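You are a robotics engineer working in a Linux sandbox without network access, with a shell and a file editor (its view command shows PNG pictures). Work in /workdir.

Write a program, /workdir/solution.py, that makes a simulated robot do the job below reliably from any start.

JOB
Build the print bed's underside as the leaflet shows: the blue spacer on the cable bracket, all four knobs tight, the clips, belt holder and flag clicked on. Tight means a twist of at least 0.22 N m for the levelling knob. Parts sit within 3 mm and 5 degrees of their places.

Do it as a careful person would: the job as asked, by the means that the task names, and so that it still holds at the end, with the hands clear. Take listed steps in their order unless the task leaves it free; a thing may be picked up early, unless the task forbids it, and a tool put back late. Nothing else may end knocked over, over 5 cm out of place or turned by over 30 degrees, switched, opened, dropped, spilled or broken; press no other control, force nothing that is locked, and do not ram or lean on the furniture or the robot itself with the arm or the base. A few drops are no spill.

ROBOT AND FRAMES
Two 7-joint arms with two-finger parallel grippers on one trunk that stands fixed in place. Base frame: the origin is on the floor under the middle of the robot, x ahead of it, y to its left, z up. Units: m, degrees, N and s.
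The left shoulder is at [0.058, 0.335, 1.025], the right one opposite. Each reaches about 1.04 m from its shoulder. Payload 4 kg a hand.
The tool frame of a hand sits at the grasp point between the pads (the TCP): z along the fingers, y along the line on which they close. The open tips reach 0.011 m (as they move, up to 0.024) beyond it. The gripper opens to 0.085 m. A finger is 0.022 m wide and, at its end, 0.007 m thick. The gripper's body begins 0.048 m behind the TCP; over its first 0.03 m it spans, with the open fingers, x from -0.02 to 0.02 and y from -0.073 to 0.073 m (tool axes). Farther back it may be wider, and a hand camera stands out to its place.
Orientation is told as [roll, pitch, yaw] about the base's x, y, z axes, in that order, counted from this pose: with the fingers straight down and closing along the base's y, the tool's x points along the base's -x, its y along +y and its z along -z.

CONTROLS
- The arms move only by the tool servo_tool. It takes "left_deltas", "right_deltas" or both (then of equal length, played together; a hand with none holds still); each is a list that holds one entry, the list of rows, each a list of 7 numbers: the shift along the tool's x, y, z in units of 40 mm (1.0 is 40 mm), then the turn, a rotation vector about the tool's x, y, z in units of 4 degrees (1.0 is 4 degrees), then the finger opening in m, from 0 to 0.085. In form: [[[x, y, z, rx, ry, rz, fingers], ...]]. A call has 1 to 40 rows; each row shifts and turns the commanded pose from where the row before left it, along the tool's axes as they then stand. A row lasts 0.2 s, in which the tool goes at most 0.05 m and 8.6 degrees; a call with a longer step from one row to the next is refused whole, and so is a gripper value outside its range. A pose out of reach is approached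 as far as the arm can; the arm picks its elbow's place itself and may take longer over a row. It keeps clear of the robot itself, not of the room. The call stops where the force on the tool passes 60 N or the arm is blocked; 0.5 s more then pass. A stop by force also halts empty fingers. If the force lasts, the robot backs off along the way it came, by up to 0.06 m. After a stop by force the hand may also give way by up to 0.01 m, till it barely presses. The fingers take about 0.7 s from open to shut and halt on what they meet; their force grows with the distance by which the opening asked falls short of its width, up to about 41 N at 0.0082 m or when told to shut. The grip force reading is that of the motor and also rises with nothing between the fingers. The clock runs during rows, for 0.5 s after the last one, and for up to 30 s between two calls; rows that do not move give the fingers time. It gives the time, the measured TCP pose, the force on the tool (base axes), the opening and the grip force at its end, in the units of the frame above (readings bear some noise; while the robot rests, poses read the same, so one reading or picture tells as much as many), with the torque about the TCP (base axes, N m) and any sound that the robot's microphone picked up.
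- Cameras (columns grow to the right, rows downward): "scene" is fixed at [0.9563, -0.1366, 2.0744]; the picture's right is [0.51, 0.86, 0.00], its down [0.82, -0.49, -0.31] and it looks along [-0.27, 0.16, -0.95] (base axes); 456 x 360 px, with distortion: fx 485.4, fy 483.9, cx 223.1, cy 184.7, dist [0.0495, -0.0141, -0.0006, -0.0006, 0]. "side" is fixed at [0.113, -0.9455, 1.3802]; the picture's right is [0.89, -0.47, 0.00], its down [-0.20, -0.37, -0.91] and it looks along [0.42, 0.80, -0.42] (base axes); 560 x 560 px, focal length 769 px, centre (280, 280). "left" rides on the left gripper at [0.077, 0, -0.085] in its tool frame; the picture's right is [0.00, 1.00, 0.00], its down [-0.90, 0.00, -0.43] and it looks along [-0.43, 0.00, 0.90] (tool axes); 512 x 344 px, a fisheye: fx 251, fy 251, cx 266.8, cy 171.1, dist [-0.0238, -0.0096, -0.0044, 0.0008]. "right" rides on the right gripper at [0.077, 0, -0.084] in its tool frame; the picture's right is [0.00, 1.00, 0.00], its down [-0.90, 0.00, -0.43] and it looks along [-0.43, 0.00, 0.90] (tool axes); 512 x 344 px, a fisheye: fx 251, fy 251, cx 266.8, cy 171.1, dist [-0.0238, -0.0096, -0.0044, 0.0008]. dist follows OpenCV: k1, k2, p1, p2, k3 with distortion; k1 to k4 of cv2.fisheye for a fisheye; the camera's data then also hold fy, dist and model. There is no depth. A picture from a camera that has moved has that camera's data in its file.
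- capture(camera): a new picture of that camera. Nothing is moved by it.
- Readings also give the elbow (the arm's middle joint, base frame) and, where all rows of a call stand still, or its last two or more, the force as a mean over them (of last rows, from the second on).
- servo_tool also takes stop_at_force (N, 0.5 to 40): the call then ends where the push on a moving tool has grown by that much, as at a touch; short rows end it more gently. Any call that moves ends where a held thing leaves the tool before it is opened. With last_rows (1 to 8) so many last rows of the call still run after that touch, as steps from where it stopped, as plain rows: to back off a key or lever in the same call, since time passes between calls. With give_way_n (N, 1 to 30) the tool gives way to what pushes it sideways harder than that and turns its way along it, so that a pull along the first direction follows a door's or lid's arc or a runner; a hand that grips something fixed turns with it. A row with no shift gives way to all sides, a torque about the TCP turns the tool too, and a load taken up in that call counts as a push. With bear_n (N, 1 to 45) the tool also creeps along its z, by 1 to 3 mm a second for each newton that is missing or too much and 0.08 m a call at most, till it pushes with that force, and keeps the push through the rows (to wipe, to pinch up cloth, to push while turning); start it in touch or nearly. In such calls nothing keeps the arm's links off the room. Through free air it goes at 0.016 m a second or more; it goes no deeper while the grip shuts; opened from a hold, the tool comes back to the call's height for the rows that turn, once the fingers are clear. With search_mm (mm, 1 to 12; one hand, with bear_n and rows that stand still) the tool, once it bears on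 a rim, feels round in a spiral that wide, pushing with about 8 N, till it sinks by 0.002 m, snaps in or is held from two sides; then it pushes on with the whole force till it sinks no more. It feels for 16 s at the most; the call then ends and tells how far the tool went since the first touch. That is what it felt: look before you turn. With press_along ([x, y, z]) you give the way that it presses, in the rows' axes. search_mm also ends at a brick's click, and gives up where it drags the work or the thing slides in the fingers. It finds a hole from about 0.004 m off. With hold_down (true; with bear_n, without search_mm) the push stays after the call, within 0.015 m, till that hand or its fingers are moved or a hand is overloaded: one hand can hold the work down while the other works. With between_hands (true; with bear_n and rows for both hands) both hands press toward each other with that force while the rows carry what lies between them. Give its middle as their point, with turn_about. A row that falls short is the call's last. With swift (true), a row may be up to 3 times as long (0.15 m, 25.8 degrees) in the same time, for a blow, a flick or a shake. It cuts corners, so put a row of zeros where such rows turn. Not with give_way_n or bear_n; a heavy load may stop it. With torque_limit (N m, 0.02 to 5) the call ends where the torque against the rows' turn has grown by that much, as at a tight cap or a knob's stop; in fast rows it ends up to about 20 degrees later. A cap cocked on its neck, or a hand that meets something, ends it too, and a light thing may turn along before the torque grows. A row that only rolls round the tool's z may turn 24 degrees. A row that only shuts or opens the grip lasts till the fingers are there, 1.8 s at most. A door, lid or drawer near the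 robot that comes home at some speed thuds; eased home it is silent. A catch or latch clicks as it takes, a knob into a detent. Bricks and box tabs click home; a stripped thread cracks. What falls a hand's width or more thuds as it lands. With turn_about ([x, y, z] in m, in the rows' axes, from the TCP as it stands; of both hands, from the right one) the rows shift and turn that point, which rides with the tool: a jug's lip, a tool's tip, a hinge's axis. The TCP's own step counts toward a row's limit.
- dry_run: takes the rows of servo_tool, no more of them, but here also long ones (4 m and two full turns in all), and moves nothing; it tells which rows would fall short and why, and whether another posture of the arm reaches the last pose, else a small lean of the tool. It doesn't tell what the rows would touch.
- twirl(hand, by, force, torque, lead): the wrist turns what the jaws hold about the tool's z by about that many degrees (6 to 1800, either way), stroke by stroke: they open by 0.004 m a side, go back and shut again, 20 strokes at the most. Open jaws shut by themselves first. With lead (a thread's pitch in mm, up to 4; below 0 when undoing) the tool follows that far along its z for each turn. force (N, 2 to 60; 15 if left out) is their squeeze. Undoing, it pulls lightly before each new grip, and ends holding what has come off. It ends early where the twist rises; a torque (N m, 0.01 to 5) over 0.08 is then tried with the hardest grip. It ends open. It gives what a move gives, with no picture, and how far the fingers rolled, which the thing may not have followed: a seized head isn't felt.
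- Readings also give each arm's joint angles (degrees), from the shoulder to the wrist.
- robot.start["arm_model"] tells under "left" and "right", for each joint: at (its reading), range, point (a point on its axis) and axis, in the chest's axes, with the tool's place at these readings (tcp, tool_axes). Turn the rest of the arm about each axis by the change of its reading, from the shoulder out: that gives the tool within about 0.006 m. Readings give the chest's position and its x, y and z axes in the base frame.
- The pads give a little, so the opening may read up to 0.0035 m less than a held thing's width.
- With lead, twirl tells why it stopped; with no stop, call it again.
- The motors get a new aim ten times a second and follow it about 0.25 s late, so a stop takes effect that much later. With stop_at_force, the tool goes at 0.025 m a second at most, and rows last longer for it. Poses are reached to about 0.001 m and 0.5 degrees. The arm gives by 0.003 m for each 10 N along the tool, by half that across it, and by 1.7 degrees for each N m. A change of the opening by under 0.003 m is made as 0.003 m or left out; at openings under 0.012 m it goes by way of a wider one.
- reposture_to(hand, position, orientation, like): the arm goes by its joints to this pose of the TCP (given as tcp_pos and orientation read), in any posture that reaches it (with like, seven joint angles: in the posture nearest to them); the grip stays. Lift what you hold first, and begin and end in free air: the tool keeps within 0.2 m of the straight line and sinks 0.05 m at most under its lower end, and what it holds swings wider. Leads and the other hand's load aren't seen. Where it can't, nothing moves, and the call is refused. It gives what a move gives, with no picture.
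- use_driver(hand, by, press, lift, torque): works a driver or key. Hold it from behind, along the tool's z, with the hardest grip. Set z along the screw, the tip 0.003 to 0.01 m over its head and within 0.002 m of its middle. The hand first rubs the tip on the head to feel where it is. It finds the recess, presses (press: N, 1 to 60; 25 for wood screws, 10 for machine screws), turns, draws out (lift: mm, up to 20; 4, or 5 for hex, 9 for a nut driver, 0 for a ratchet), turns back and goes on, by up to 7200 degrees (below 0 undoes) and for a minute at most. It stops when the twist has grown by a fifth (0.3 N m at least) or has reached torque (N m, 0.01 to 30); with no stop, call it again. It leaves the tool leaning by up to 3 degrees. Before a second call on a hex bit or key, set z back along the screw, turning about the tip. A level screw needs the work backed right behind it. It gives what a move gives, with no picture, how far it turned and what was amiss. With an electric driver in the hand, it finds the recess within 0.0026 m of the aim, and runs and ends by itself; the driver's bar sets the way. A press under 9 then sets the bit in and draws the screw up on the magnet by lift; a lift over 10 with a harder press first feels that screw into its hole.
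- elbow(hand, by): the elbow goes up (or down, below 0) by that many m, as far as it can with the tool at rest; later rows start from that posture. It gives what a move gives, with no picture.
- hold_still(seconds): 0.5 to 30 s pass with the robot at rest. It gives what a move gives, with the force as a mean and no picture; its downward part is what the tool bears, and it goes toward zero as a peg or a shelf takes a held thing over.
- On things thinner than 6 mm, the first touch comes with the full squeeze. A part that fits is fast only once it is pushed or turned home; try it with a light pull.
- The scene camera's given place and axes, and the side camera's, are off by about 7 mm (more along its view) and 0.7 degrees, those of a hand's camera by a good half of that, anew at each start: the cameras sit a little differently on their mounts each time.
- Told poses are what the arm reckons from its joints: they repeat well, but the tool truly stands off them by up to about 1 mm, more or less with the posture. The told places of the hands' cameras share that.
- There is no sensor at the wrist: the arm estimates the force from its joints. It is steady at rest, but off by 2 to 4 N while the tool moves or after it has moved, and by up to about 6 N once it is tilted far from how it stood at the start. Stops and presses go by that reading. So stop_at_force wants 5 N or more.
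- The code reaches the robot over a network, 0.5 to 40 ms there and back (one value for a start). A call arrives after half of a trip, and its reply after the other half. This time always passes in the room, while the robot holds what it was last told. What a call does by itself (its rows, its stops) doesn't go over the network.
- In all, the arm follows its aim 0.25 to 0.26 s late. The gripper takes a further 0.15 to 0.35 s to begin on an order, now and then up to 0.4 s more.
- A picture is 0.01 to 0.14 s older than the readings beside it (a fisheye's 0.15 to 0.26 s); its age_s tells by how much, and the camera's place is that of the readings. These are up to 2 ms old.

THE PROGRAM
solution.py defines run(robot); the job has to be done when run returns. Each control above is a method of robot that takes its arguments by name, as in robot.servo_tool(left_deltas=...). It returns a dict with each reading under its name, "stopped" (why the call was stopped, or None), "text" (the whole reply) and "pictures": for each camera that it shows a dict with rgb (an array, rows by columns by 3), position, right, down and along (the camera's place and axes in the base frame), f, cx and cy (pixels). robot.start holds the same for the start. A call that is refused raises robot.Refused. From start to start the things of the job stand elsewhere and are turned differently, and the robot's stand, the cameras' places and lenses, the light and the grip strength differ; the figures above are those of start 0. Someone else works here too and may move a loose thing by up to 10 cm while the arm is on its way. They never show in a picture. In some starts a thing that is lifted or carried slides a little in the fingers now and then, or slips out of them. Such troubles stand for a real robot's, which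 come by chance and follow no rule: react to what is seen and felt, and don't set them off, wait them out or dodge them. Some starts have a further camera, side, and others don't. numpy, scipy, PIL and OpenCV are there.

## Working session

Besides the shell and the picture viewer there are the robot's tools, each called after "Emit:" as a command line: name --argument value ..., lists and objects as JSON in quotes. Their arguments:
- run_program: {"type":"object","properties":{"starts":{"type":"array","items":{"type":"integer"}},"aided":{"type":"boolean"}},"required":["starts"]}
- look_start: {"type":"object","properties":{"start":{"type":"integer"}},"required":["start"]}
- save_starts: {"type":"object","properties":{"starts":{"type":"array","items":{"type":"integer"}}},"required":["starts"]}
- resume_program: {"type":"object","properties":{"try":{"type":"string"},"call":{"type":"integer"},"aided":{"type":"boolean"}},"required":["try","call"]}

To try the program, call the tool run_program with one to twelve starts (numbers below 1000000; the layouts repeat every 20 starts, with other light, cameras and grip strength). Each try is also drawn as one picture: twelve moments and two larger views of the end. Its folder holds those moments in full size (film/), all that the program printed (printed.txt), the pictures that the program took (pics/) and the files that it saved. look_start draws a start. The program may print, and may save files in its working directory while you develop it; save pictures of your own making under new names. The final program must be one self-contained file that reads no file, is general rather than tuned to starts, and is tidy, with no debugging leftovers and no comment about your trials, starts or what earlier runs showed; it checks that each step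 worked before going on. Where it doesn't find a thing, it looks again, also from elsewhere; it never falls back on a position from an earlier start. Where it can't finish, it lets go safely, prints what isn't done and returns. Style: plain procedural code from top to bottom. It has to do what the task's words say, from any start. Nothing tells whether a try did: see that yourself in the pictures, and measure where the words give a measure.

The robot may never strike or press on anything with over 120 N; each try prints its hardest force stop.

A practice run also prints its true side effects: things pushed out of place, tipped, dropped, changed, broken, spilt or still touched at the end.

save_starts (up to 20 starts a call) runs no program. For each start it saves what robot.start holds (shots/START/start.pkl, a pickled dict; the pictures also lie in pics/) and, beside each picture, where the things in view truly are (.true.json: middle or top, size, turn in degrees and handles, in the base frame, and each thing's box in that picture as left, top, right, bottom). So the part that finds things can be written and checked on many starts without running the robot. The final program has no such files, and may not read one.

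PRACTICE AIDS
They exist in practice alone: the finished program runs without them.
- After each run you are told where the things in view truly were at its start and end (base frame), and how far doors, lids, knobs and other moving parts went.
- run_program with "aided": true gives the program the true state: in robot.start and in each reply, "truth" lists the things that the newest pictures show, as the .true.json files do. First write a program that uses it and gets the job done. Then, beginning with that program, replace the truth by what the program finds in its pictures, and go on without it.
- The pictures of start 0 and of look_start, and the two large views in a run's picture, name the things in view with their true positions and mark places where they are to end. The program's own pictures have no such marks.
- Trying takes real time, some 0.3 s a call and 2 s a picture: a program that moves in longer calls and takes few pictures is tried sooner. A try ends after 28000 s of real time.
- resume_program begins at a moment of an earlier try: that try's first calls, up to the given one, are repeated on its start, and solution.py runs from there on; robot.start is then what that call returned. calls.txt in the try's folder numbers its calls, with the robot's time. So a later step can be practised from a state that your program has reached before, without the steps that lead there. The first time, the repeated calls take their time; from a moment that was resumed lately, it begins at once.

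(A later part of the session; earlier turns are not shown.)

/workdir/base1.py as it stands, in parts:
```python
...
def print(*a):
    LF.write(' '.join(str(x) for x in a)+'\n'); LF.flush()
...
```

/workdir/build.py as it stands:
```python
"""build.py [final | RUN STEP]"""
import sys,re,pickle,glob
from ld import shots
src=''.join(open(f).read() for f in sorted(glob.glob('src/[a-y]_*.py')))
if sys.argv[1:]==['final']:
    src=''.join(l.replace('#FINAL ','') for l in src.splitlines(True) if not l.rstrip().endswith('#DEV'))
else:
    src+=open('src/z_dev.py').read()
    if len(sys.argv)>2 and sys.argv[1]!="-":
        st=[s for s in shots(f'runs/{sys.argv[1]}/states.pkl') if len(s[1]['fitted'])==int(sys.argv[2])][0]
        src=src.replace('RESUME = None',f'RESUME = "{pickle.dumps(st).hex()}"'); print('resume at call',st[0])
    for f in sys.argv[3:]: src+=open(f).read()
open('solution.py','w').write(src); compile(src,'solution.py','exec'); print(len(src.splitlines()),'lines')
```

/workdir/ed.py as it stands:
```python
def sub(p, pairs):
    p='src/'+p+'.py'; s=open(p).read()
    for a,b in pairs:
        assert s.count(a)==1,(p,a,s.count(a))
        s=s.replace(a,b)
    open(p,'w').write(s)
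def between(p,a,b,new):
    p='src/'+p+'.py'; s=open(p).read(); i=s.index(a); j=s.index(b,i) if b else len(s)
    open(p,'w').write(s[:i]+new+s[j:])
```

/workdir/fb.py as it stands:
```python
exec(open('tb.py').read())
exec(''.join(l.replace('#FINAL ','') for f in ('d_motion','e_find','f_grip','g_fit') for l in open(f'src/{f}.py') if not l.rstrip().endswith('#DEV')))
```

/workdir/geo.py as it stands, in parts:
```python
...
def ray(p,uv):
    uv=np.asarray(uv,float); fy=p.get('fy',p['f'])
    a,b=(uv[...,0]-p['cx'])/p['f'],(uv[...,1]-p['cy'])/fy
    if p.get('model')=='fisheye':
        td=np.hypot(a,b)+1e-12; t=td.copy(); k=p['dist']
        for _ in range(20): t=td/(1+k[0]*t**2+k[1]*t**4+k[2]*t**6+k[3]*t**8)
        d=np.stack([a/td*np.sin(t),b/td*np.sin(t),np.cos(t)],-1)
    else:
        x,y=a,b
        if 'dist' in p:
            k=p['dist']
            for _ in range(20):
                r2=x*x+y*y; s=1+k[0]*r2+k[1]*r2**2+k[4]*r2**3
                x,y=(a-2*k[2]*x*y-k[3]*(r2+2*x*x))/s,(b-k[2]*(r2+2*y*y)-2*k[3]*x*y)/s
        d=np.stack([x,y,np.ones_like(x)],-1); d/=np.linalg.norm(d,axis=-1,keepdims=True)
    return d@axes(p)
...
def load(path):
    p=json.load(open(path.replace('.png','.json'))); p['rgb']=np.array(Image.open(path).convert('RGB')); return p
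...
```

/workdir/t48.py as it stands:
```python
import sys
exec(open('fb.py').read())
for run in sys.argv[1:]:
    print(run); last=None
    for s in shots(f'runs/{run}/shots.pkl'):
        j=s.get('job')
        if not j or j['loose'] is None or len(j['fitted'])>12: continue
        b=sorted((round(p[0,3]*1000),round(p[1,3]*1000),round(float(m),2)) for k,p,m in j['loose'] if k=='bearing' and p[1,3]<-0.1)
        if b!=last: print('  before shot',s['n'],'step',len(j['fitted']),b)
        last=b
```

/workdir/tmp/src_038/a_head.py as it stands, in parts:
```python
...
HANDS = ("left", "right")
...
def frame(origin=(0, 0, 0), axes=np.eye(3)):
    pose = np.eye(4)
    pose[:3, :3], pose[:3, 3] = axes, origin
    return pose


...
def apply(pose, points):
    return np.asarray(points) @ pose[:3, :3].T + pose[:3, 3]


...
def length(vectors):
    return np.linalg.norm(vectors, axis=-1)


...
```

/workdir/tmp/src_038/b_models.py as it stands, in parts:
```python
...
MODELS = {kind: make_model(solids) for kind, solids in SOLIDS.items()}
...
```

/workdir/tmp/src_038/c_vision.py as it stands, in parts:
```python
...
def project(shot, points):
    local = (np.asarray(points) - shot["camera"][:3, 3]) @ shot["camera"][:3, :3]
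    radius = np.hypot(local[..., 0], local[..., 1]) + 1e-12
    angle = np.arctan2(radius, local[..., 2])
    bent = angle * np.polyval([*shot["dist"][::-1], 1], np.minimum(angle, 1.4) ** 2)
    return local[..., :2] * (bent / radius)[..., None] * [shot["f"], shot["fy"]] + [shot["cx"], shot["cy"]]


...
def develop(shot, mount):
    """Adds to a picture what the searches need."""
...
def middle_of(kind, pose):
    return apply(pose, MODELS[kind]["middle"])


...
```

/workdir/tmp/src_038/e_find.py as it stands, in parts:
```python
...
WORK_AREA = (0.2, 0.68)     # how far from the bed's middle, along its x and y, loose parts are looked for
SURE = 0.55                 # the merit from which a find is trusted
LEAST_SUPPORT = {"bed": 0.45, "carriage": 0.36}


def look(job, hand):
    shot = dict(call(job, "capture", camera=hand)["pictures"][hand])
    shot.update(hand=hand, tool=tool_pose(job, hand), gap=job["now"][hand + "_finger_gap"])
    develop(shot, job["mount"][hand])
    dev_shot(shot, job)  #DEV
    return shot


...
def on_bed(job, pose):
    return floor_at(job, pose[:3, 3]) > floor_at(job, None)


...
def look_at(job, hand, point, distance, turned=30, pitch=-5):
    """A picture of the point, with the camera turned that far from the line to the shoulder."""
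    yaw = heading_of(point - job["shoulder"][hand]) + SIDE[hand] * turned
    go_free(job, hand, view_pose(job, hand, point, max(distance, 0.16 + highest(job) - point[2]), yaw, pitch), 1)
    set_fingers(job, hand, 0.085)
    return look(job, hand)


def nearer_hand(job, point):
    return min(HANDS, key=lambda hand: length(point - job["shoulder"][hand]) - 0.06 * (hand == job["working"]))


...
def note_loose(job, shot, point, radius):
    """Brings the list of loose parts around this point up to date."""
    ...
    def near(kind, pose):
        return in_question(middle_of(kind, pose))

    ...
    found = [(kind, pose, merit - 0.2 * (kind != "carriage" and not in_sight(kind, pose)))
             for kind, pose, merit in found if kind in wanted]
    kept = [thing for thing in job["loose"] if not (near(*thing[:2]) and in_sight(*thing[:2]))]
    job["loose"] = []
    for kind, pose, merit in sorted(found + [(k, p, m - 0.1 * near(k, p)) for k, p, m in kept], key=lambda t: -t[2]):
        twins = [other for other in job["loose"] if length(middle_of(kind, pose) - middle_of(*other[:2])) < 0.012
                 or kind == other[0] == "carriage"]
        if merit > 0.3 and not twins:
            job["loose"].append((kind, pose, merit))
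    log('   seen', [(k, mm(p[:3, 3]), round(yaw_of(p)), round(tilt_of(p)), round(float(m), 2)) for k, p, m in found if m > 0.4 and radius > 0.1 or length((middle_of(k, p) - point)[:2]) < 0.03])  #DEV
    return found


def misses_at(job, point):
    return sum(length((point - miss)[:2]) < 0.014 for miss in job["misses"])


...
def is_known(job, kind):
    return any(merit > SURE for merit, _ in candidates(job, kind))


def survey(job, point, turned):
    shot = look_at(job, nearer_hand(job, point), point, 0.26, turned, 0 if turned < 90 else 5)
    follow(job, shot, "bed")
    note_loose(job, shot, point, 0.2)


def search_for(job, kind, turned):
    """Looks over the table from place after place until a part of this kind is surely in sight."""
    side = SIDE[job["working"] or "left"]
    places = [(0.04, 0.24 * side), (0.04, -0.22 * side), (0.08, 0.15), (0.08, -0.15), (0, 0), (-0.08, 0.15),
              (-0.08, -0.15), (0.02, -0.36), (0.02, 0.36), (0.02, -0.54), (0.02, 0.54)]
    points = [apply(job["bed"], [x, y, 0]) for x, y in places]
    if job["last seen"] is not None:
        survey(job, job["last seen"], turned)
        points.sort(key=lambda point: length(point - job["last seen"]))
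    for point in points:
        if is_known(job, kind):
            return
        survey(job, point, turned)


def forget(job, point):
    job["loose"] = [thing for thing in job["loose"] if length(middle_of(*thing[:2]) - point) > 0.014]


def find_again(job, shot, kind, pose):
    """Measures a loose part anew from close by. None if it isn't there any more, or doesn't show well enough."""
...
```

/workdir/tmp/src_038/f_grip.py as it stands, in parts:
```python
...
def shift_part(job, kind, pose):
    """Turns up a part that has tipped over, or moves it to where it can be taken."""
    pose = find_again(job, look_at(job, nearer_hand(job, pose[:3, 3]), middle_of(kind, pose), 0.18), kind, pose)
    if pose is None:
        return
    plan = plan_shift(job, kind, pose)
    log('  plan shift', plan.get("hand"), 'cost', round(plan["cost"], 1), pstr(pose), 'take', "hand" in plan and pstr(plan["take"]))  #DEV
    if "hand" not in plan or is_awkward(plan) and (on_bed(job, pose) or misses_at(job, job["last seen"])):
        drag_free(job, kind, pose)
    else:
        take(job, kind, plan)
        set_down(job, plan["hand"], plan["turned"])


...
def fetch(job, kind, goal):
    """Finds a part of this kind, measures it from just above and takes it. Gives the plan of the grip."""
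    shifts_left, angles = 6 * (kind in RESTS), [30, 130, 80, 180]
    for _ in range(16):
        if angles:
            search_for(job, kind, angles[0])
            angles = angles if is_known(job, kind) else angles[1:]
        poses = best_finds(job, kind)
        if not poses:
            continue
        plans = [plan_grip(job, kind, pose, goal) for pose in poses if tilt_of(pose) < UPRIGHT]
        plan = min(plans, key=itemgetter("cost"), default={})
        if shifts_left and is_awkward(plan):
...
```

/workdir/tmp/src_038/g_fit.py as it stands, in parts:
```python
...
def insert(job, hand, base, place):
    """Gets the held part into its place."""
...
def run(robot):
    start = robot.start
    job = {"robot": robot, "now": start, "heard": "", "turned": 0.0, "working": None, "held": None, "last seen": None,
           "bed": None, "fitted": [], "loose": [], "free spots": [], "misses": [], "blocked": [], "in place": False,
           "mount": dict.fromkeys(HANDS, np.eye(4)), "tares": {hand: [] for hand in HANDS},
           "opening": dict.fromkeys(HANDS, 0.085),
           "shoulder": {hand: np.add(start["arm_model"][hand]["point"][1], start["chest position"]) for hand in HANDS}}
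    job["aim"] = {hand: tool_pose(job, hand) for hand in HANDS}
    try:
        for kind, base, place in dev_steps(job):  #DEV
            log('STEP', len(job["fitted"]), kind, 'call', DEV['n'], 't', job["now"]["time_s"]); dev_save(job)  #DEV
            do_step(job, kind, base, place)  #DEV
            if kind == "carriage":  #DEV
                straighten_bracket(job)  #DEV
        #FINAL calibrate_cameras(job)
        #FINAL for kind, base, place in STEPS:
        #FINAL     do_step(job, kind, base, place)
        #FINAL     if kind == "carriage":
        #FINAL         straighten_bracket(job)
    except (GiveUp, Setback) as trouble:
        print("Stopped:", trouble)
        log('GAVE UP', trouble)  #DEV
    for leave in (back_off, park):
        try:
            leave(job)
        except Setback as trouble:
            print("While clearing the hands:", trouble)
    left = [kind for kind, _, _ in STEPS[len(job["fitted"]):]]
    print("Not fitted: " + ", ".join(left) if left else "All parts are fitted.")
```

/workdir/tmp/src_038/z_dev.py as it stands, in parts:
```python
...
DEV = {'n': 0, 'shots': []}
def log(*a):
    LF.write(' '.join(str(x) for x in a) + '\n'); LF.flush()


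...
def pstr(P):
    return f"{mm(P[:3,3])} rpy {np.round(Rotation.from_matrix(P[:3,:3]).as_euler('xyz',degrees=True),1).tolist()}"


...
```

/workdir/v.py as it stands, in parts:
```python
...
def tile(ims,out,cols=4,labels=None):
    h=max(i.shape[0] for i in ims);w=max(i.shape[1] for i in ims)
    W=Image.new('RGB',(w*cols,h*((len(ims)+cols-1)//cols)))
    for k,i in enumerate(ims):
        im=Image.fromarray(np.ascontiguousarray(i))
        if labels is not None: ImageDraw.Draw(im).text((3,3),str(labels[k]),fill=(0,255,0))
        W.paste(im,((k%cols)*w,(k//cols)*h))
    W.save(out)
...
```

View /workdir/tmp/a.png

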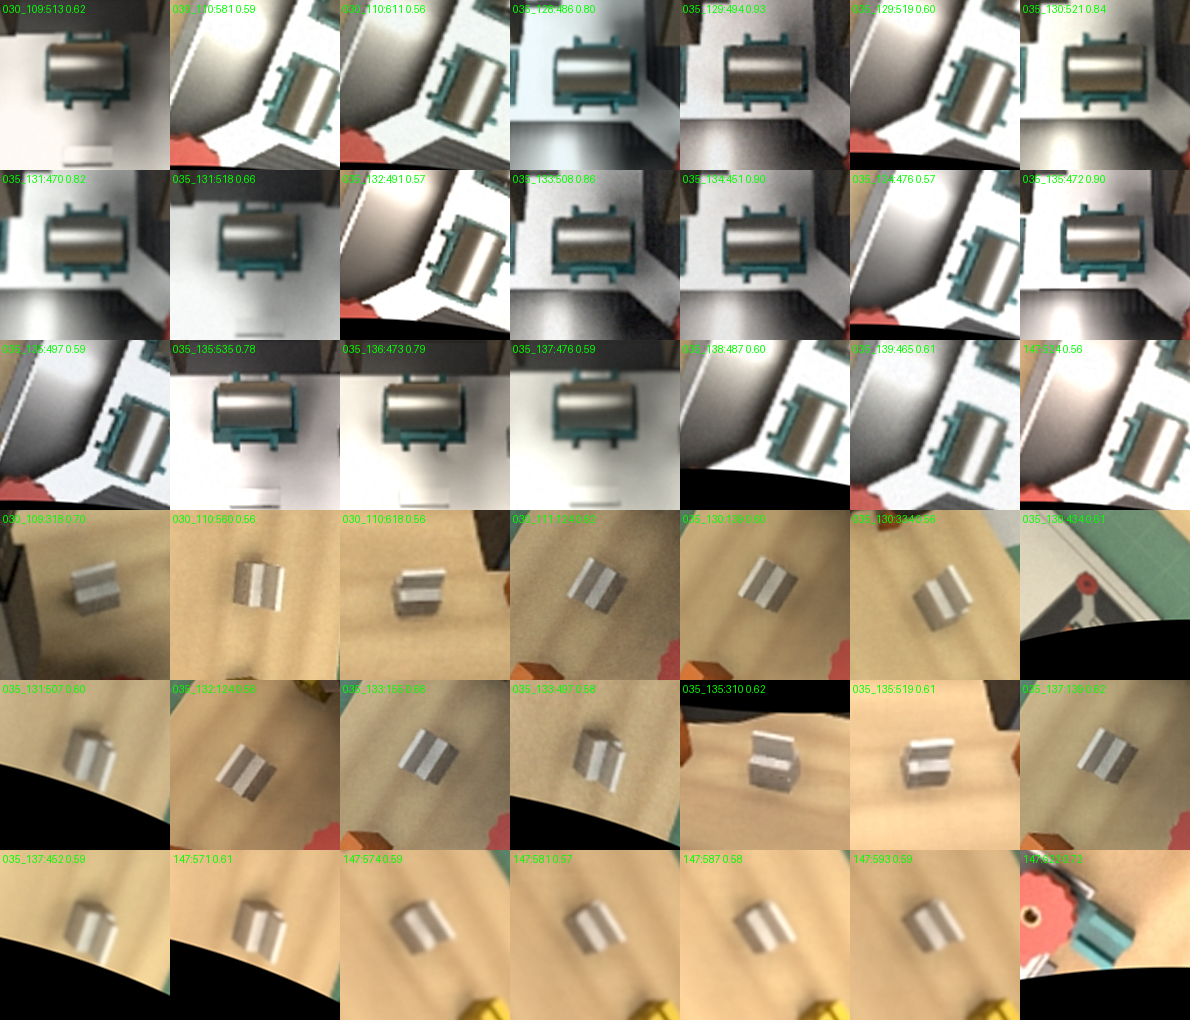

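```bash
cd /workdir && cat > tmp/c.py <<'EOF'
import sys; sys.path.insert(0,'.')
exec(open('fb.py').read())
D={o['name']:o for o in pickle.load(open('tmp/bs.pkl','rb'))}
ims=[];N=['147:550','147:569','035_135:522','147:574']
for name in N:
    o=D[name]; s=develop(dict(o['shot']),o['job']['mount'][o['shot']['hand']])
    im=s['rgb'].copy(); im[~s['clear']]=im[~s['clear']]//2+np.uint8([0,70,0])
    for u in project(s,apply(frame(o['true'][0]-[0,0,0.0095]),MODELS['bearing']['corners'])): cv2.circle(im,tuple(np.int32(u)),0,(255,0,0))
    ims.append(im)
    j=dict(o['job'],loose=[]); note_loose(j,s,o['centre'],0.2)
    print(name,[(k,np.round(middle_of(k,p)[:2]*1000).tolist(),round(float(m),2)) for k,p,m in j['loose']])
tile(ims,'tmp/a.png',2,N)
EOF
python tmp/c.py
```

```text
147:550 [('clip', [631.0, -203.0], 0.91), ('belt holder', [632.0, -72.0], 0.88), ('clip', [696.0, -213.0], 0.86), ('flag', [632.0, -137.0], 0.84), ('flag', [761.0, -272.0], 0.58), ('bearing', [683.0, 27.0], 0.42), ('bearing', [680.0, 17.0], 0.38)]
147:569 [('clip', [634.0, -274.0], 0.47)]
035_135:522 [('clip', [635.0, -204.0], 0.93), ('belt holder', [636.0, -75.0], 0.93), ('flag', [636.0, -138.0], 0.89), ('clip', [699.0, -214.0], 0.85), ('bearing', [768.0, -277.0], 0.79), ('bearing', [697.0, 23.0], 0.43), ('bearing', [684.0, 16.0], 0.4)]
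147:574 [('clip', [699.0, -211.0], 0.8), ('flag', [635.0, -135.0], 0.79), ('clip', [635.0, -201.0], 0.79), ('bearing', [725.0, -270.0], 0.73), ('flag', [770.0, -211.0], 0.48), ('flag', [711.0, -270.0], 0.41)]
```

View /workdir/tmp/a.png

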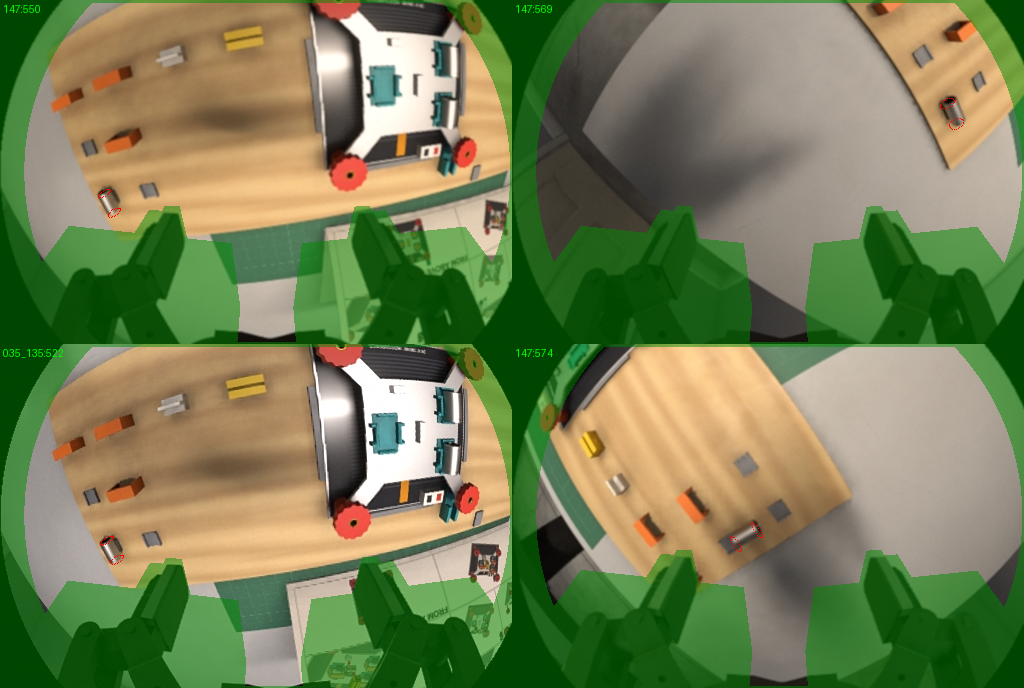

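```bash
cd /workdir && cat > tmp/e.py <<'EOF'
import sys; sys.path.insert(0,'.')
from ed import *
sub('e_find', [
('''            job["loose"].append((kind, pose, merit))
    log('   seen\'''', '''            job["loose"].append((kind, pose, merit))
    job["glimpses"] += [thing for thing in job["loose"] if thing[2] > 0.45 and near(*thing[:2])]
    log('   seen\''''),
('''    """Looks over the table from place after place until a part of this kind is surely in sight."""
''', '''    """Looks where such a part was once glimpsed and then all over the table, until one is surely in sight."""
'''),
('''        points.sort(key=lambda point: length(point - job["last seen"]))
''', '''        points.sort(key=lambda point: length(point - job["last seen"]))
    for _, pose, _ in sorted((thing for thing in job["glimpses"] if thing[0] == kind), key=itemgetter(2)):
        if not on_bed(job, pose):
            points = [pose[:3, 3]] + [point for point in points if length(point - pose[:3, 3]) > 0.03]
'''),
('''    job["loose"] = [thing for thing in job["loose"] if length(middle_of(*thing[:2]) - point) > 0.014]
''', '''    for things in ("loose", "glimpses"):
        job[things] = [thing for thing in job[things] if length(middle_of(*thing[:2]) - point) > 0.014]
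'''),
])
sub('f_grip', [
('''    pose = find_again(job, look_at(job, nearer_hand(job, pose[:3, 3]), middle_of(kind, pose), 0.18), kind, pose)
''', '''    point = middle_of(kind, pose)
    misses = misses_at(job, point) % 3          # the hand's own shadow may have lain on it
    shot = look_at(job, nearer_hand(job, point), point, 0.18 + 0.03 * misses, 30 + 70 * misses)
    pose = find_again(job, shot, kind, pose)
'''),
])
sub('g_fit', [
('''           "opening": dict.fromkeys(HANDS, 0.085),
''', '''           "glimpses": [], "opening": dict.fromkeys(HANDS, 0.085),
'''),
])
EOF
python tmp/e.py; grep -n "def on_bed" -A4 src/*.py; grep -n "forget(" src/*.py; grep -n "^def go_free" -A22 src/e_find.py; grep -n "^def run" -A9 src/g_fit.py; cat o1.py o2.py
```

```text
src/e_find.py:48:def on_bed(job, pose):
src/e_find.py-49-    return floor_at(job, pose[:3, 3]) > floor_at(job, None)
src/e_find.py-50-
src/e_find.py-51-
src/e_find.py-52-def go_free(job, hand, goal, rest=3):
src/e_find.py:261:def forget(job, point):
src/e_find.py:277:    forget(job, point)
src/f_grip.py:177:    forget(job, job["last seen"])
src/f_grip.py:244:    forget(job, middle)
52:def go_free(job, hand, goal, rest=3):
53-    """Takes the empty hand to a pose, above everything, once the other arm is out of the way."""
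54-    if job["working"] not in (hand, None):
55-        park(job)
56-    job["working"] = hand
57-    travel(job, hand, goal, highest(job) + 0.042 if job["bed"] is not None else 0.0, rest)
58-
59-
60-def park(job):
61-    hand = job["working"]
62-    if hand:
63-        go_free(job, hand, park_pose(job, hand), 0)
64-        job["working"] = None
65-
66-
67-def look_at(job, hand, point, distance, turned=30, pitch=-5):
68-    """A picture of the point, with the camera turned that far from the line to the shoulder."""
69-    yaw = heading_of(point - job["shoulder"][hand]) + SIDE[hand] * turned
70-    go_free(job, hand, view_pose(job, hand, point, max(distance, 0.16 + highest(job) - point[2]), yaw, pitch), 1)
71-    set_fingers(job, hand, 0.085)
72-    return look(job, hand)
73-
74-
332:def run(robot):
333-    start = robot.start
334-    job = {"robot": robot, "now": start, "heard": "", "turned": 0.0, "working": None, "held": None, "last seen": None,
335-           "bed": None, "fitted": [], "loose": [], "free spots": [], "misses": [], "blocked": [], "in place": False,
336-           "mount": dict.fromkeys(HANDS, np.eye(4)), "tares": {hand: [] for hand in HANDS},
337-           "glimpses": [], "opening": dict.fromkeys(HANDS, 0.085),
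338-           "shoulder": {hand: np.add(start["arm_model"][hand]["point"][1], start["chest position"]) for hand in HANDS}}
339-    job["aim"] = {hand: tool_pose(job, hand) for hand in HANDS}
340-    try:
341-        for kind, base, place in dev_steps(job):  #DEV


def dev_order(job):
    k = int(abs(job["mount"]["left"][0, 3]) * 1e7) % 4
    STEPS[:] = STEPS[:6] + STEPS[10:] + [STEPS[6 + k]]


RNG = np.random.default_rng()
FAULT = {'armed': False, 'done': set()}
CHANCE = {'cable bracket': .4, 'blue spacer': .5, 'red spacer': .35, 'carriage': .3, 'knob': .8, 'bearing': .7, 'clip': .4, 'belt holder': .6, 'flag': .6}
_carry, _rows, _step = carry, rows_through, do_step


def dev_order(job):
    STEPS[:] = STEPS[:6] + [STEPS[6 + int(RNG.integers(4))]] + STEPS[10:]


def carry(job, hand, goal, rest=3):
    n = len(job['fitted'])
    if n not in FAULT['done']:
        FAULT['done'].add(n)
        FAULT['armed'] = RNG.random() < CHANCE[job['held'][0]] and job['width']
    _carry(job, hand, goal, rest)


def rows_through(poses, start, opening):
    rows = _rows(poses, start, opening)
    if FAULT['armed'] and len(rows) > 8:
        k = int(RNG.random() ** 1.5 * (min(len(rows), 36) - 6)) + 1
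        for r in rows[k:k + 3]:
            r[6] = FAULT['armed'] + 0.014
        log('  DROP at row', k, 'of', len(rows))
        rows = rows[:k + 4] + [[0, 0, 0, 0, 0, 0, 0.0]] * 3
        FAULT['armed'] = False
    return rows


def do_step(job, kind, base, place):
    try:
        _step(job, kind, base, place)
    except GiveUp as trouble:
        log('GAVE UP', trouble); print('GAVE UP', trouble)
        if len(job['fitted']) < 6:
            raise
        back_off(job)
        job['fitted'].append((kind, BASES[base] @ place))
```

```bash
cd /workdir && grep -n "^WORK_AREA" src/*.py; cat > tmp/e.py <<'EOF'
import sys; sys.path.insert(0,'.')
from ed import *
sub('g_fit', [
('''           "bed": None, "fitted": [], "loose": [], "free spots": [], "misses": [], "blocked": [], "in place": False,
           "mount": dict.fromkeys(HANDS, np.eye(4)), "tares": {hand: [] for hand in HANDS},
           "glimpses": [], "opening": dict.fromkeys(HANDS, 0.085),
''', '''           "bed": None, "fitted": [], "loose": [], "glimpses": [], "free spots": [], "misses": [], "blocked": [],
           "in place": False, "mount": dict.fromkeys(HANDS, np.eye(4)), "opening": dict.fromkeys(HANDS, 0.085),
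           "tares": {hand: [] for hand in HANDS},
'''),
])
EOF
python tmp/e.py; python build.py - - o1.py
```

```text
src/e_find.py:5:WORK_AREA = (0.2, 0.68)     # how far from the bed's middle, along its x and y, loose parts are looked for
1950 lines
```

Emit:
run_program --starts '[147,144,149,135]'

```text
start 147: the program ran to its end; ended at 769 s after 401 calls; force stops 0; side effects: none; picture: runs/039_start147/film.png
truly, at the start (base frame, m): cable bracket middle [0.827, 0.209, 0.758], turned -180.0 degrees; short bed spacer middle [0.777, 0.225, 0.756], turned -90.0 degrees; long bed spacer middle [0.73, 0.225, 0.758], turned -90.0 degrees; long bed spacer middle [0.683, 0.225, 0.758], turned -90.0 degrees; long bed spacer middle [0.636, 0.225, 0.758], turned -90.0 degrees; bed carriage middle [0.715, 0.363, 0.767], turned -90.0 degrees; linear bearing middle [0.769, -0.213, 0.76], turned -90.0 degrees; linear bearing middle [0.769, -0.273, 0.76], turned -90.0 degrees; linear bearing middle [0.701, -0.273, 0.76], turned -90.0 degrees; levelling knob middle [0.771, -0.073, 0.757], turned -90.0 degrees; levelling knob middle [0.771, -0.143, 0.757], turned -90.0 degrees; levelling knob middle [0.701, -0.073, 0.757], turned -90.0 degrees; levelling knob middle [0.701, -0.143, 0.757], turned -90.0 degrees; bearing clip middle [0.637, -0.202, 0.762], turned -90.0 degrees; bearing clip middle [0.637, -0.272, 0.762], turned -90.0 degrees; bearing clip middle [0.701, -0.212, 0.762], turned -90.0 degrees
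truly, at the end (base frame, m): cable bracket middle [0.784, 0.148, 0.758], turned -91.0 degrees; short bed spacer middle [0.768, 0.149, 0.764], turned -89.0 degrees; long bed spacer middle [0.615, 0.0, 0.762], turned -123.0 degrees; long bed spacer middle [0.765, -0.001, 0.762], turned -94.0 degrees; long bed spacer middle [0.618, 0.15, 0.762], turned -88.0 degrees; bed carriage middle [0.691, 0.074, 0.777], turned -91.0 degrees; linear bearing middle [0.666, 0.112, 0.786], turned -91.0 degrees; linear bearing middle [0.691, 0.037, 0.786], turned -91.0 degrees; linear bearing middle [0.718, 0.11, 0.786], turned -91.0 degrees; levelling knob middle [0.772, -0.074, 0.757], turned -90.0 degrees; levelling knob middle [0.772, -0.144, 0.757], turned -90.0 degrees; levelling knob middle [0.767, 0.148, 0.783], turned -90.0 degrees; levelling knob middle [0.702, -0.144, 0.757], turned -90.0 degrees; bearing clip middle [0.666, 0.111, 0.788], turned -91.0 degrees; bearing clip middle [0.718, 0.111, 0.788], turned -91.0 degrees; bearing clip middle [0.691, 0.037, 0.788], turned -91.0 degrees
All parts are fitted.

start 144: the program ran to its end; ended at 719 s after 360 calls; force stops 0; side effects: none; picture: runs/039_start144/film.png
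truly, at the start (base frame, m): cable bracket middle [0.827, 0.209, 0.758], turned -180.0 degrees; short bed spacer middle [0.777, 0.225, 0.756], turned -90.0 degrees; long bed spacer middle [0.73, 0.225, 0.758], turned -90.0 degrees; long bed spacer middle [0.683, 0.225, 0.758], turned -90.0 degrees; long bed spacer middle [0.636, 0.225, 0.758], turned -90.0 degrees; bed carriage middle [0.715, 0.363, 0.767], turned -90.0 degrees; linear bearing middle [0.769, -0.213, 0.76], turned -90.0 degrees; linear bearing middle [0.769, -0.273, 0.76], turned -90.0 degrees; linear bearing middle [0.701, -0.273, 0.76], turned -90.0 degrees; levelling knob middle [0.771, -0.073, 0.757], turned -90.0 degrees; levelling knob middle [0.771, -0.143, 0.757], turned -90.0 degrees; levelling knob middle [0.701, -0.073, 0.757], turned -90.0 degrees; levelling knob middle [0.701, -0.143, 0.757], turned -90.0 degrees; bearing clip middle [0.637, -0.202, 0.762], turned -90.0 degrees; bearing clip middle [0.637, -0.272, 0.762], turned -90.0 degrees; bearing clip middle [0.701, -0.212, 0.762], turned -90.0 degrees
truly, at the end (base frame, m): cable bracket middle [0.788, 0.149, 0.758], turned -91.0 degrees; short bed spacer middle [0.772, 0.149, 0.764], turned 21.0 degrees; long bed spacer middle [0.618, 0.002, 0.762], turned -122.0 degrees; long bed spacer middle [0.768, -0.001, 0.762], turned -110.0 degrees; long bed spacer middle [0.622, 0.152, 0.762], turned -90.0 degrees; bed carriage middle [0.696, 0.075, 0.777], turned -91.0 degrees; linear bearing middle [0.67, 0.113, 0.786], turned -91.0 degrees; linear bearing middle [0.695, 0.039, 0.786], turned -91.0 degrees; linear bearing middle [0.722, 0.112, 0.786], turned -91.0 degrees; levelling knob middle [0.775, -0.073, 0.757], turned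 -90.0 degrees; levelling knob middle [0.769, -0.001, 0.783], turned -67.0 degrees; levelling knob middle [0.705, -0.073, 0.757], turned -90.0 degrees; levelling knob middle [0.705, -0.143, 0.757], turned -90.0 degrees; bearing clip middle [0.67, 0.113, 0.788], turned -91.0 degrees; bearing clip middle [0.722, 0.112, 0.788], turned -91.0 degrees; bearing clip middle [0.695, 0.038, 0.788], turned -91.0 degrees
All parts are fitted.

start 149: the program ran to its end; ended at 793 s after 417 calls; force stops 0; side effects: none; picture: runs/039_start149/film.png
truly, at the start (base frame, m): cable bracket middle [0.827, 0.209, 0.758], turned -180.0 degrees; short bed spacer middle [0.777, 0.225, 0.756], turned -90.0 degrees; long bed spacer middle [0.73, 0.225, 0.758], turned -90.0 degrees; long bed spacer middle [0.683, 0.225, 0.758], turned -90.0 degrees; long bed spacer middle [0.636, 0.225, 0.758], turned -90.0 degrees; bed carriage middle [0.715, 0.363, 0.767], turned -90.0 degrees; linear bearing middle [0.769, -0.213, 0.76], turned -90.0 degrees; linear bearing middle [0.769, -0.273, 0.76], turned -90.0 degrees; linear bearing middle [0.701, -0.273, 0.76], turned -90.0 degrees; levelling knob middle [0.771, -0.073, 0.757], turned -90.0 degrees; levelling knob middle [0.771, -0.143, 0.757], turned -90.0 degrees; levelling knob middle [0.701, -0.073, 0.757], turned -90.0 degrees; levelling knob middle [0.701, -0.143, 0.757], turned -90.0 degrees; bearing clip middle [0.637, -0.202, 0.762], turned -90.0 degrees; bearing clip middle [0.637, -0.272, 0.762], turned -90.0 degrees; bearing clip middle [0.701, -0.212, 0.762], turned -90.0 degrees
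truly, at the end (base frame, m): cable bracket middle [0.782, 0.148, 0.758], turned -92.0 degrees; short bed spacer middle [0.766, 0.149, 0.764], turned -96.0 degrees; long bed spacer middle [0.613, 0.0, 0.762], turned -117.0 degrees; long bed spacer middle [0.615, 0.151, 0.762], turned -87.0 degrees; long bed spacer middle [0.764, -0.001, 0.762], turned -105.0 degrees; bed carriage middle [0.689, 0.074, 0.777], turned -91.0 degrees; linear bearing middle [0.663, 0.112, 0.786], turned -91.0 degrees; linear bearing middle [0.689, 0.038, 0.786], turned -91.0 degrees; linear bearing middle [0.716, 0.111, 0.786], turned -90.0 degrees; levelling knob middle [0.771, -0.074, 0.757], turned -90.0 degrees; levelling knob middle [0.771, -0.144, 0.757], turned -90.0 degrees; levelling knob middle [0.616, 0.15, 0.783], turned -37.0 degrees; levelling knob middle [0.701, -0.144, 0.757], turned -90.0 degrees; bearing clip middle [0.716, 0.111, 0.788], turned -91.0 degrees; bearing clip middle [0.689, 0.037, 0.788], turned -90.0 degrees; bearing clip middle [0.664, 0.112, 0.788], turned -91.0 degrees
All parts are fitted.

start 135: the program ran to its end; ended at 618 s after 324 calls; force stops 0; side effects: none; picture: runs/039_start135/film.png
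truly, at the start (base frame, m): cable bracket middle [0.827, 0.209, 0.758], turned -180.0 degrees; short bed spacer middle [0.777, 0.225, 0.756], turned -90.0 degrees; long bed spacer middle [0.73, 0.225, 0.758], turned -90.0 degrees; long bed spacer middle [0.683, 0.225, 0.758], turned -90.0 degrees; long bed spacer middle [0.636, 0.225, 0.758], turned -90.0 degrees; bed carriage middle [0.715, 0.363, 0.767], turned -90.0 degrees; linear bearing middle [0.769, -0.213, 0.76], turned -90.0 degrees; linear bearing middle [0.769, -0.273, 0.76], turned -90.0 degrees; linear bearing middle [0.701, -0.273, 0.76], turned -90.0 degrees; levelling knob middle [0.771, -0.073, 0.757], turned -90.0 degrees; levelling knob middle [0.771, -0.143, 0.757], turned -90.0 degrees; levelling knob middle [0.701, -0.073, 0.757], turned -90.0 degrees; levelling knob middle [0.701, -0.143, 0.757], turned -90.0 degrees; bearing clip middle [0.637, -0.202, 0.762], turned -90.0 degrees; bearing clip middle [0.637, -0.272, 0.762], turned -90.0 degrees; bearing clip middle [0.701, -0.212, 0.762], turned -90.0 degrees
truly, at the end (base frame, m): cable bracket middle [0.782, 0.147, 0.758], turned -91.0 degrees; short bed spacer middle [0.766, 0.147, 0.764], turned -92.0 degrees; long bed spacer middle [0.616, 0.149, 0.762], turned -90.0 degrees; long bed spacer middle [0.613, 0.0, 0.762], turned -106.0 degrees; long bed spacer middle [0.763, -0.003, 0.762], turned 32.0 degrees; bed carriage middle [0.689, 0.073, 0.777], turned -91.0 degrees; linear bearing middle [0.664, 0.111, 0.786], turned -91.0 degrees; linear bearing middle [0.689, 0.037, 0.786], turned -91.0 degrees; linear bearing middle [0.715, 0.11, 0.786], turned -91.0 degrees; levelling knob middle [0.77, -0.075, 0.757], turned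 -90.0 degrees; levelling knob middle [0.77, -0.145, 0.757], turned -90.0 degrees; levelling knob middle [0.7, -0.075, 0.757], turned -90.0 degrees; levelling knob middle [0.614, -0.001, 0.783], turned 11.0 degrees; bearing clip middle [0.663, 0.111, 0.788], turned -90.0 degrees; bearing clip middle [0.689, 0.036, 0.788], turned -90.0 degrees; bearing clip middle [0.715, 0.11, 0.788], turned -90.0 degrees
red spacer: the fingers didn't get hold of it; trying again
All parts are fitted.
```

```bash
cd /workdir; cat > st.sh <<'EOF'
for d in runs/$1_start*; do echo $d $(grep "^STEP" $d/log.txt | awk '{n=$(NF-2); if (NR>1) printf "%s:%d ", s, n-p; p=n; s=$2 substr($3,1,4)}'); done
EOF
chmod +x st.sh; ./st.sh 039
```

```text
runs/039_start135 0cabl:24 1blue:15 2red:29 3red:13 4red:13 5carr:16 6bear:14 7bear:13 8bear:13 9clip:16 10clip:16 11clip:16 12belt:21 13flag:18
runs/039_start144 0cabl:26 1blue:20 2red:13 3red:13 4red:13 5carr:16 6bear:14 7bear:13 8bear:16 9clip:15 10clip:17 11clip:16 12belt:20 13flag:16
runs/039_start147 0cabl:26 1blue:13 2red:15 3red:13 4red:14 5carr:16 6bear:14 7bear:13 8bear:83 9clip:16 10clip:16 11clip:16 12belt:20 13flag:16
runs/039_start149 0cabl:26 1blue:13 2red:13 3red:13 4red:14 5carr:26 6bear:14 7bear:13 8bear:85 9clip:15 10clip:16 11clip:20 12belt:20 13flag:19
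```

```bash
cd /workdir && for s in 147 149; do echo == $s; awk '/^STEP 8/,/^STEP 9/' runs/039_start$s/log.txt | grep -v "^  \[\|lift\|follow\|down\|held" | sed "s/('\(clip\|knob\|belt holder\)', [^)]*), *//g; s/('\(clip\|knob\|belt holder\)', [^)]*)//g; s/'bearing', //g; s/\.[0-9]\([],]\)/\1/g" | sed ':a;N;$!ba;s/\n   seen/ seen/g' | cut -c1-210; done; python t48.py 039_start147 039_start149 | head -40
```

```text
== 147
STEP 8 bearing call 152 t 265.5
   shot 155 right seen [('flag', [764, -213, 748], 2, 0, 0.45), ('flag', [765, -274, 748], 86, 0, 0.43), ([773, -273, 749], 0, 0, 0.35), ]
   shot 159 left seen []
   shot 163 right seen [('flag', [636, -137, 748], 0, 0, 0.93), ([769, -275, 749], 1, 0, 0.41), ([683, 11, 775], 0, 0, 0.42), ('flag', [636, -137, 748], 0, 0, 0.56), ]
   shot 167 left seen [([660, 133, 775], 3, 0, 0.51), ([662, 120, 753], 1, 0, 0.49), ([719, 133, 775], -2, 0, 0.43)]
   shot 170 left seen [([663, 132, 775], 0, 0, 0.53), ([669, 125, 753], 0, 0, 0.58), ([712, 130, 775], 0, 0, 0.42), ([715, 125, 753], 0, 0, 0.46)]
   shot 173 left seen [([647, 110, 753], 89, 0, 0.37)]
   shot 176 left seen [([647, 109, 753], 99, 0, 0.44), ([662, 125, 775], -2, 0, 0.33)]
   shot 180 right seen [('flag', [764, -212, 748], 1, 0, 0.45), ('flag', [767, -273, 748], 60, 0, 0.44), ([768, -273, 749], 0, 0, 0.5), ]
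   shot 184 left seen []
   shot 187 left seen []
   shot 190 left seen []
   shot 193 left seen [([666, 131, 775], 1, 0, 0.59), ([711, 130, 775], 1, 0, 0.44), ([714, 123, 753], -1, 0, 0.48)]
   shot 196 left seen [([660, 134, 775], 3, 0, 0.51), ([719, 133, 775], -2, 0, 0.43), ([723, 118, 753], 0, 0, 0.44)]
   shot 200 right seen [('flag', [636, -138, 748], 0, 0, 0.84), ([634, -141, 749], 89, 0, 0.48), ('flag', [636, -138, 748], 0, 0, 0.56), ]
   shot 203 right seen [('flag', [636, -137, 748], 0, 0, 0.92), ('flag', [765, -272, 748], 109, 0, 0.58), ([685, 15, 775], 1, 0, 0.41), ([688, 23, 753], 1, 0, 0.42), ('flag', [636, -137, 748], 0, 0, 0.56), ]
   shot 206 right seen [('flag', [636, -137, 748], 2, 0, 0.92), ([684, 11, 775], 0, 0, 0.41), ('flag', [636, -137, 748], 2, 0, 0.56), ]
   shot 210 left seen []
   shot 214 right seen [('flag', [636, -137, 748], -2, 0, 0.9), ('flag', [696, -271, 748], -1, 0, 0.32), ([769, -273, 749], 1, 0, 0.54), ('flag', [636, -137, 748], -2, 0, 0.56), ]
   shot 218 left seen []
   shot 222 right seen []
   shot 224 right seen [([768, -273, 749], -1, 0, 0.85)]
  plan right pitch 8 cost 16.9 0 take [768, -276, 779] rpy [180, -8, 89]
   shot 229 right
   home off [0, -0, -0] 
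   shot 235 right
   check bearing 0.56 [-0, -0, 0] rpy [0, 0, 1]
STEP 9 clip call 235 t 404.6
== 149
STEP 8 bearing call 160 t 272.8
   shot 163 right seen [('flag', [765, -213, 749], 1, 0, 0.42), ('flag', [766, -275, 749], 82, 0, 0.46), ([769, -273, 749], 1, 0, 0.54), ]
   shot 166 right seen [('flag', [637, -137, 749], 0, 0, 0.96), ([692, 10, 775], 1, 0, 0.48), ('flag', [637, -137, 749], 0, 0, 0.56), ]
   shot 170 left seen [([658, 134, 775], 2, 0, 0.46), ([659, 120, 753], 1, 0, 0.51), ([717, 134, 775], -1, 0, 0.47), ([726, 120, 753], 1, 0, 0.45)]
   shot 173 left seen [([664, 132, 775], 1, 0, 0.52), ([666, 125, 753], 0, 0, 0.55), ([709, 132, 775], 0, 0, 0.41), ([712, 124, 753], 1, 0, 0.43)]
   shot 176 left seen [([658, 123, 775], 1, 0, 0.27)]
   shot 179 left seen [([644, 111, 753], 98, 0, 0.39)]
   shot 183 right seen [('flag', [765, -213, 749], 2, 0, 0.44), ('flag', [766, -274, 749], 88, 0, 0.49), ([770, -273, 749], 1, 0, 0.51), ]
   shot 187 left seen [([648, 113, 753], 89, 0, 0.41), ]
   shot 190 left seen []
   shot 193 left seen [([665, 131, 775], 172, 0, 0.47), ([667, 124, 753], 173, 0, 0.5), ([664, 132, 775], 0, 0, 0.55), ([666, 125, 753], 0, 0, 0.61), ([709, 130, 775], 0, 0, 0.42), ([712, 124, 753], 0, 0, 0.42)
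   shot 196 left seen [([658, 134, 775], -1, 0, 0.43), ([717, 137, 775], -1, 0, 0.46), ([721, 123, 753], 3, 0, 0.45)]
   shot 200 right seen [('flag', [637, -137, 749], 0, 0, 0.82), ([634, -141, 749], 90, 0, 0.48), ('flag', [637, -137, 749], 0, 0, 0.56), ]
   shot 203 right seen [('flag', [636, -137, 749], 0, 0, 0.89), ('flag', [766, -273, 749], 103, 0, 0.56), ([686, 23, 753], -1, 0, 0.43), ('flag', [636, -137, 749], 0, 0, 0.56), ]
   shot 206 right seen [('flag', [637, -137, 749], 0, 0, 0.93), ([683, 12, 775], 0, 0, 0.41), ([687, 26, 753], 1, 0, 0.45), ('flag', [637, -137, 749], 0, 0, 0.56), ]
   shot 210 left seen []
   shot 214 right seen [('flag', [637, -137, 749], -2, 0, 0.92), ('flag', [697, -271, 749], 0, 0, 0.33), ('flag', [766, -272, 749], 177, 0, 0.57), ([769, -273, 749], -1, 0, 0.53), ('flag', [637, -137, 749], -2,
   shot 218 left seen []
   shot 222 right seen [('flag', [765, -276, 749], 72, 0, 0.6), ]
   shot 225 left seen []
   shot 228 left seen [([708, 131, 753], 11, 0, 0.38), ([710, 125, 775], 9, 0, 0.36)]
   shot 232 right seen [('flag', [770, -212, 749], 2, 0, 0.47), ('flag', [636, -137, 749], 0, 0, 0.82), ('flag', [767, -273, 749], 67, 0, 0.5), ([769, -273, 749], 0, 0, 0.74), ([638, -133, 749], 89, 0, 0.55), (
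   shot 234 right seen [([769, -274, 749], 1, 0, 0.73), ([769, -273, 749], 0, 0, 0.45)]
  plan right pitch 8 cost 24.2 0 take [769, -277, 780] rpy [180, -8, 91]
   shot 239 right
   home off [0, -0, 0] 
   shot 245 right
   check bearing 0.54 [-0, 0, 0] rpy [-0, -0, 0]
STEP 9 clip call 245 t 412.5
039_start147
  before shot 3 step 0 []
  before shot 39 step 0 [(700, -274, 0.94), (768, -214, 0.65)]
  before shot 133 step 6 [(768, -214, 0.65), (770, -273, 0.61)]
  before shot 146 step 7 []
  before shot 167 step 8 [(769, -275, 0.41)]
  before shot 184 step 8 [(769, -273, 0.5)]
  before shot 206 step 8 []
  before shot 218 step 8 [(769, -274, 0.54)]
  before shot 229 step 8 []
039_start149
  before shot 3 step 0 []
  before shot 39 step 0 [(702, -275, 0.89), (770, -214, 0.65)]
  before shot 141 step 6 [(770, -274, 0.52), (770, -214, 0.65)]
  before shot 154 step 7 []
  before shot 166 step 8 [(770, -274, 0.54)]
  before shot 170 step 8 [(770, -274, 0.44)]
  before shot 187 step 8 [(770, -274, 0.51)]
  before shot 203 step 8 [(650, -145, 0.33), (770, -274, 0.51)]
  before shot 206 step 8 []
  before shot 234 step 8 [(769, -274, 0.74)]
  before shot 239 step 8 []
```

```bash
cd /workdir && cat > tmp/e.py <<'EOF'
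import sys; sys.path.insert(0,'.')
from ed import *
sub('e_find', [
('''    job["glimpses"] += [thing for thing in job["loose"] if thing[2] > 0.45 and near(*thing[:2])]
''', '''            if merit > LIKELY and near(kind, pose) and not on_bed(job, pose):
                job["glimpses"].append((kind, pose, merit))
'''),
('''    """Looks where such a part was once glimpsed and then all over the table, until one is surely in sight."""
''', '''    """Looks over the table from place after place until a part of this kind is worth a close look."""
'''),
('''    for _, pose, _ in sorted((thing for thing in job["glimpses"] if thing[0] == kind), key=itemgetter(2)):
        if not on_bed(job, pose):
            points = [pose[:3, 3]] + [point for point in points if length(point - pose[:3, 3]) > 0.03]
''', ''),
('''        if is_known(job, kind):
            return
        survey(job, point, turned)
''', '''        if is_known(job, kind) or recall(job, kind):
            return
        survey(job, point, turned)
'''),
('''def survey(job, point, turned):
''', '''def recall(job, kind):
    """Puts a part that was only glimpsed on the list, since a shadow may have hidden it. Tells if there is one."""
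    for other, pose, _ in sorted(job["glimpses"], key=lambda thing: -thing[2]):
        if other == kind and not misses_at(job, middle_of(kind, pose)):
            forget(job, middle_of(kind, pose))
            job["loose"].append((kind, pose, SURE + 0.01))
            return True
    return False


def survey(job, point, turned):
'''),
('''SURE = 0.55                 # the merit from which a find is trusted
''', '''SURE = 0.55                 # the merit from which a find is trusted
LIKELY = 0.5                # the merit from which a find is remembered, to be looked at closely if nothing better shows
'''),
])
EOF
python tmp/e.py; sed -n '/^def note_loose/,/^def shows_in_place/p' src/e_find.py | tail -92; python build.py - - o1.py
```

```text
    known, floor = [thing for thing in job["loose"] if thing[2] > SURE], partial(floor_at, job)
    for colour in dict.fromkeys(PARTS[kind]["colour"] for kind in wanted):
        found += spot(shot, colour, floor, screens, known, in_question)
    if "bearing" in wanted:
        seated = [middle_of(*thing) for thing in screens if thing[0] in ("bearing", "flag", "belt holder")]
        found += [(kind, pose, merit) for kind, pose, merit in spot_bearings(shot, point, radius, floor, known)
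                  if near(kind, pose) and not any(in_line(shot, middle_of(kind, pose), place) for place in seated)]
    for kind, pose, _ in job["loose"]:
        if kind not in ("bearing", "carriage") and near(kind, pose):
            found += spot_again(shot, kind, pose, screens[1:])
    found = [(kind, pose, merit - 0.2 * (kind != "carriage" and not in_sight(kind, pose)))
             for kind, pose, merit in found if kind in wanted]
    kept = [thing for thing in job["loose"] if not (near(*thing[:2]) and in_sight(*thing[:2]))]
    job["loose"] = []
    for kind, pose, merit in sorted(found + [(k, p, m - 0.1 * near(k, p)) for k, p, m in kept], key=lambda t: -t[2]):
        twins = [other for other in job["loose"] if length(middle_of(kind, pose) - middle_of(*other[:2])) < 0.012
                 or kind == other[0] == "carriage"]
        if merit > 0.3 and not twins:
            job["loose"].append((kind, pose, merit))
            if merit > LIKELY and near(kind, pose) and not on_bed(job, pose):
                job["glimpses"].append((kind, pose, merit))
    log('   seen', [(k, mm(p[:3, 3]), round(yaw_of(p)), round(tilt_of(p)), round(float(m), 2)) for k, p, m in found if m > 0.4 and radius > 0.1 or length((middle_of(k, p) - point)[:2]) < 0.03])  #DEV
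    return found


def misses_at(job, point):
    return sum(length((point - miss)[:2]) < 0.014 for miss in job["misses"])


def candidates(job, kind):
    """The loose parts of this kind with their merits, the best first. Each miss at a spot counts against it."""
    found = [(merit - 0.08 * misses_at(job, middle_of(kind, pose)), pose)
             for other, pose, merit in job["loose"] if other == kind]
    return sorted(found, key=lambda thing: -thing[0])


def is_known(job, kind):
    return any(merit > SURE for merit, _ in candidates(job, kind))


def recall(job, kind):
    """Puts a part that was only glimpsed on the list, since a shadow may have hidden it. Tells if there is one."""
    for other, pose, _ in sorted(job["glimpses"], key=lambda thing: -thing[2]):
        if other == kind and not misses_at(job, middle_of(kind, pose)):
            forget(job, middle_of(kind, pose))
            job["loose"].append((kind, pose, SURE + 0.01))
            return True
    return False


def survey(job, point, turned):
    shot = look_at(job, nearer_hand(job, point), point, 0.26, turned, 0 if turned < 90 else 5)
    follow(job, shot, "bed")
    note_loose(job, shot, point, 0.2)


def search_for(job, kind, turned):
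    """Looks over the table from place after place until a part of this kind is worth a close look."""
    side = SIDE[job["working"] or "left"]
    places = [(0.04, 0.24 * side), (0.04, -0.22 * side), (0.08, 0.15), (0.08, -0.15), (0, 0), (-0.08, 0.15),
              (-0.08, -0.15), (0.02, -0.36), (0.02, 0.36), (0.02, -0.54), (0.02, 0.54)]
    points = [apply(job["bed"], [x, y, 0]) for x, y in places]
    if job["last seen"] is not None:
        survey(job, job["last seen"], turned)
        points.sort(key=lambda point: length(point - job["last seen"]))
    for point in points:
        if is_known(job, kind) or recall(job, kind):
            return
        survey(job, point, turned)


def forget(job, point):
    for things in ("loose", "glimpses"):
        job[things] = [thing for thing in job[things] if length(middle_of(*thing[:2]) - point) > 0.014]


def find_again(job, shot, kind, pose):
    """Measures a loose part anew from close by. None if it isn't there any more, or doesn't show well enough."""
    point = job["last seen"] = middle_of(kind, pose)
    found = []
    for other, seen, merit in note_loose(job, shot, point, 0.09):
        moved = length(middle_of(other, seen) - point)
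        if other == kind and (merit > SURE and moved < 0.014 or merit > 0.4 and moved < 0.003):
            found.append((merit, seen))
    if found:
        return max(found, key=itemgetter(0))[1]
    job["misses"].append(point)
    forget(job, point)
    return None


def shows_in_place(shot, kind, pose, support):
1959 lines
```

```bash
cd /workdir && sed -i 's/    for _ in range(16):\n        if angles/X/' src/f_grip.py && python - <<'EOF'
from ed import *
sub('f_grip', [('''    for _ in range(16):
        if angles:''','''    for _ in range(20):
        if angles:''')])
sub('e_find', [('''            job["loose"].append((kind, pose, SURE + 0.01))
''','''            job["loose"].append((kind, pose, SURE + 0.01))
            log('   recall', kind, pstr(pose))  #DEV
''')])
EOF
python build.py - - o1.py
```

```text
1960 lines
```

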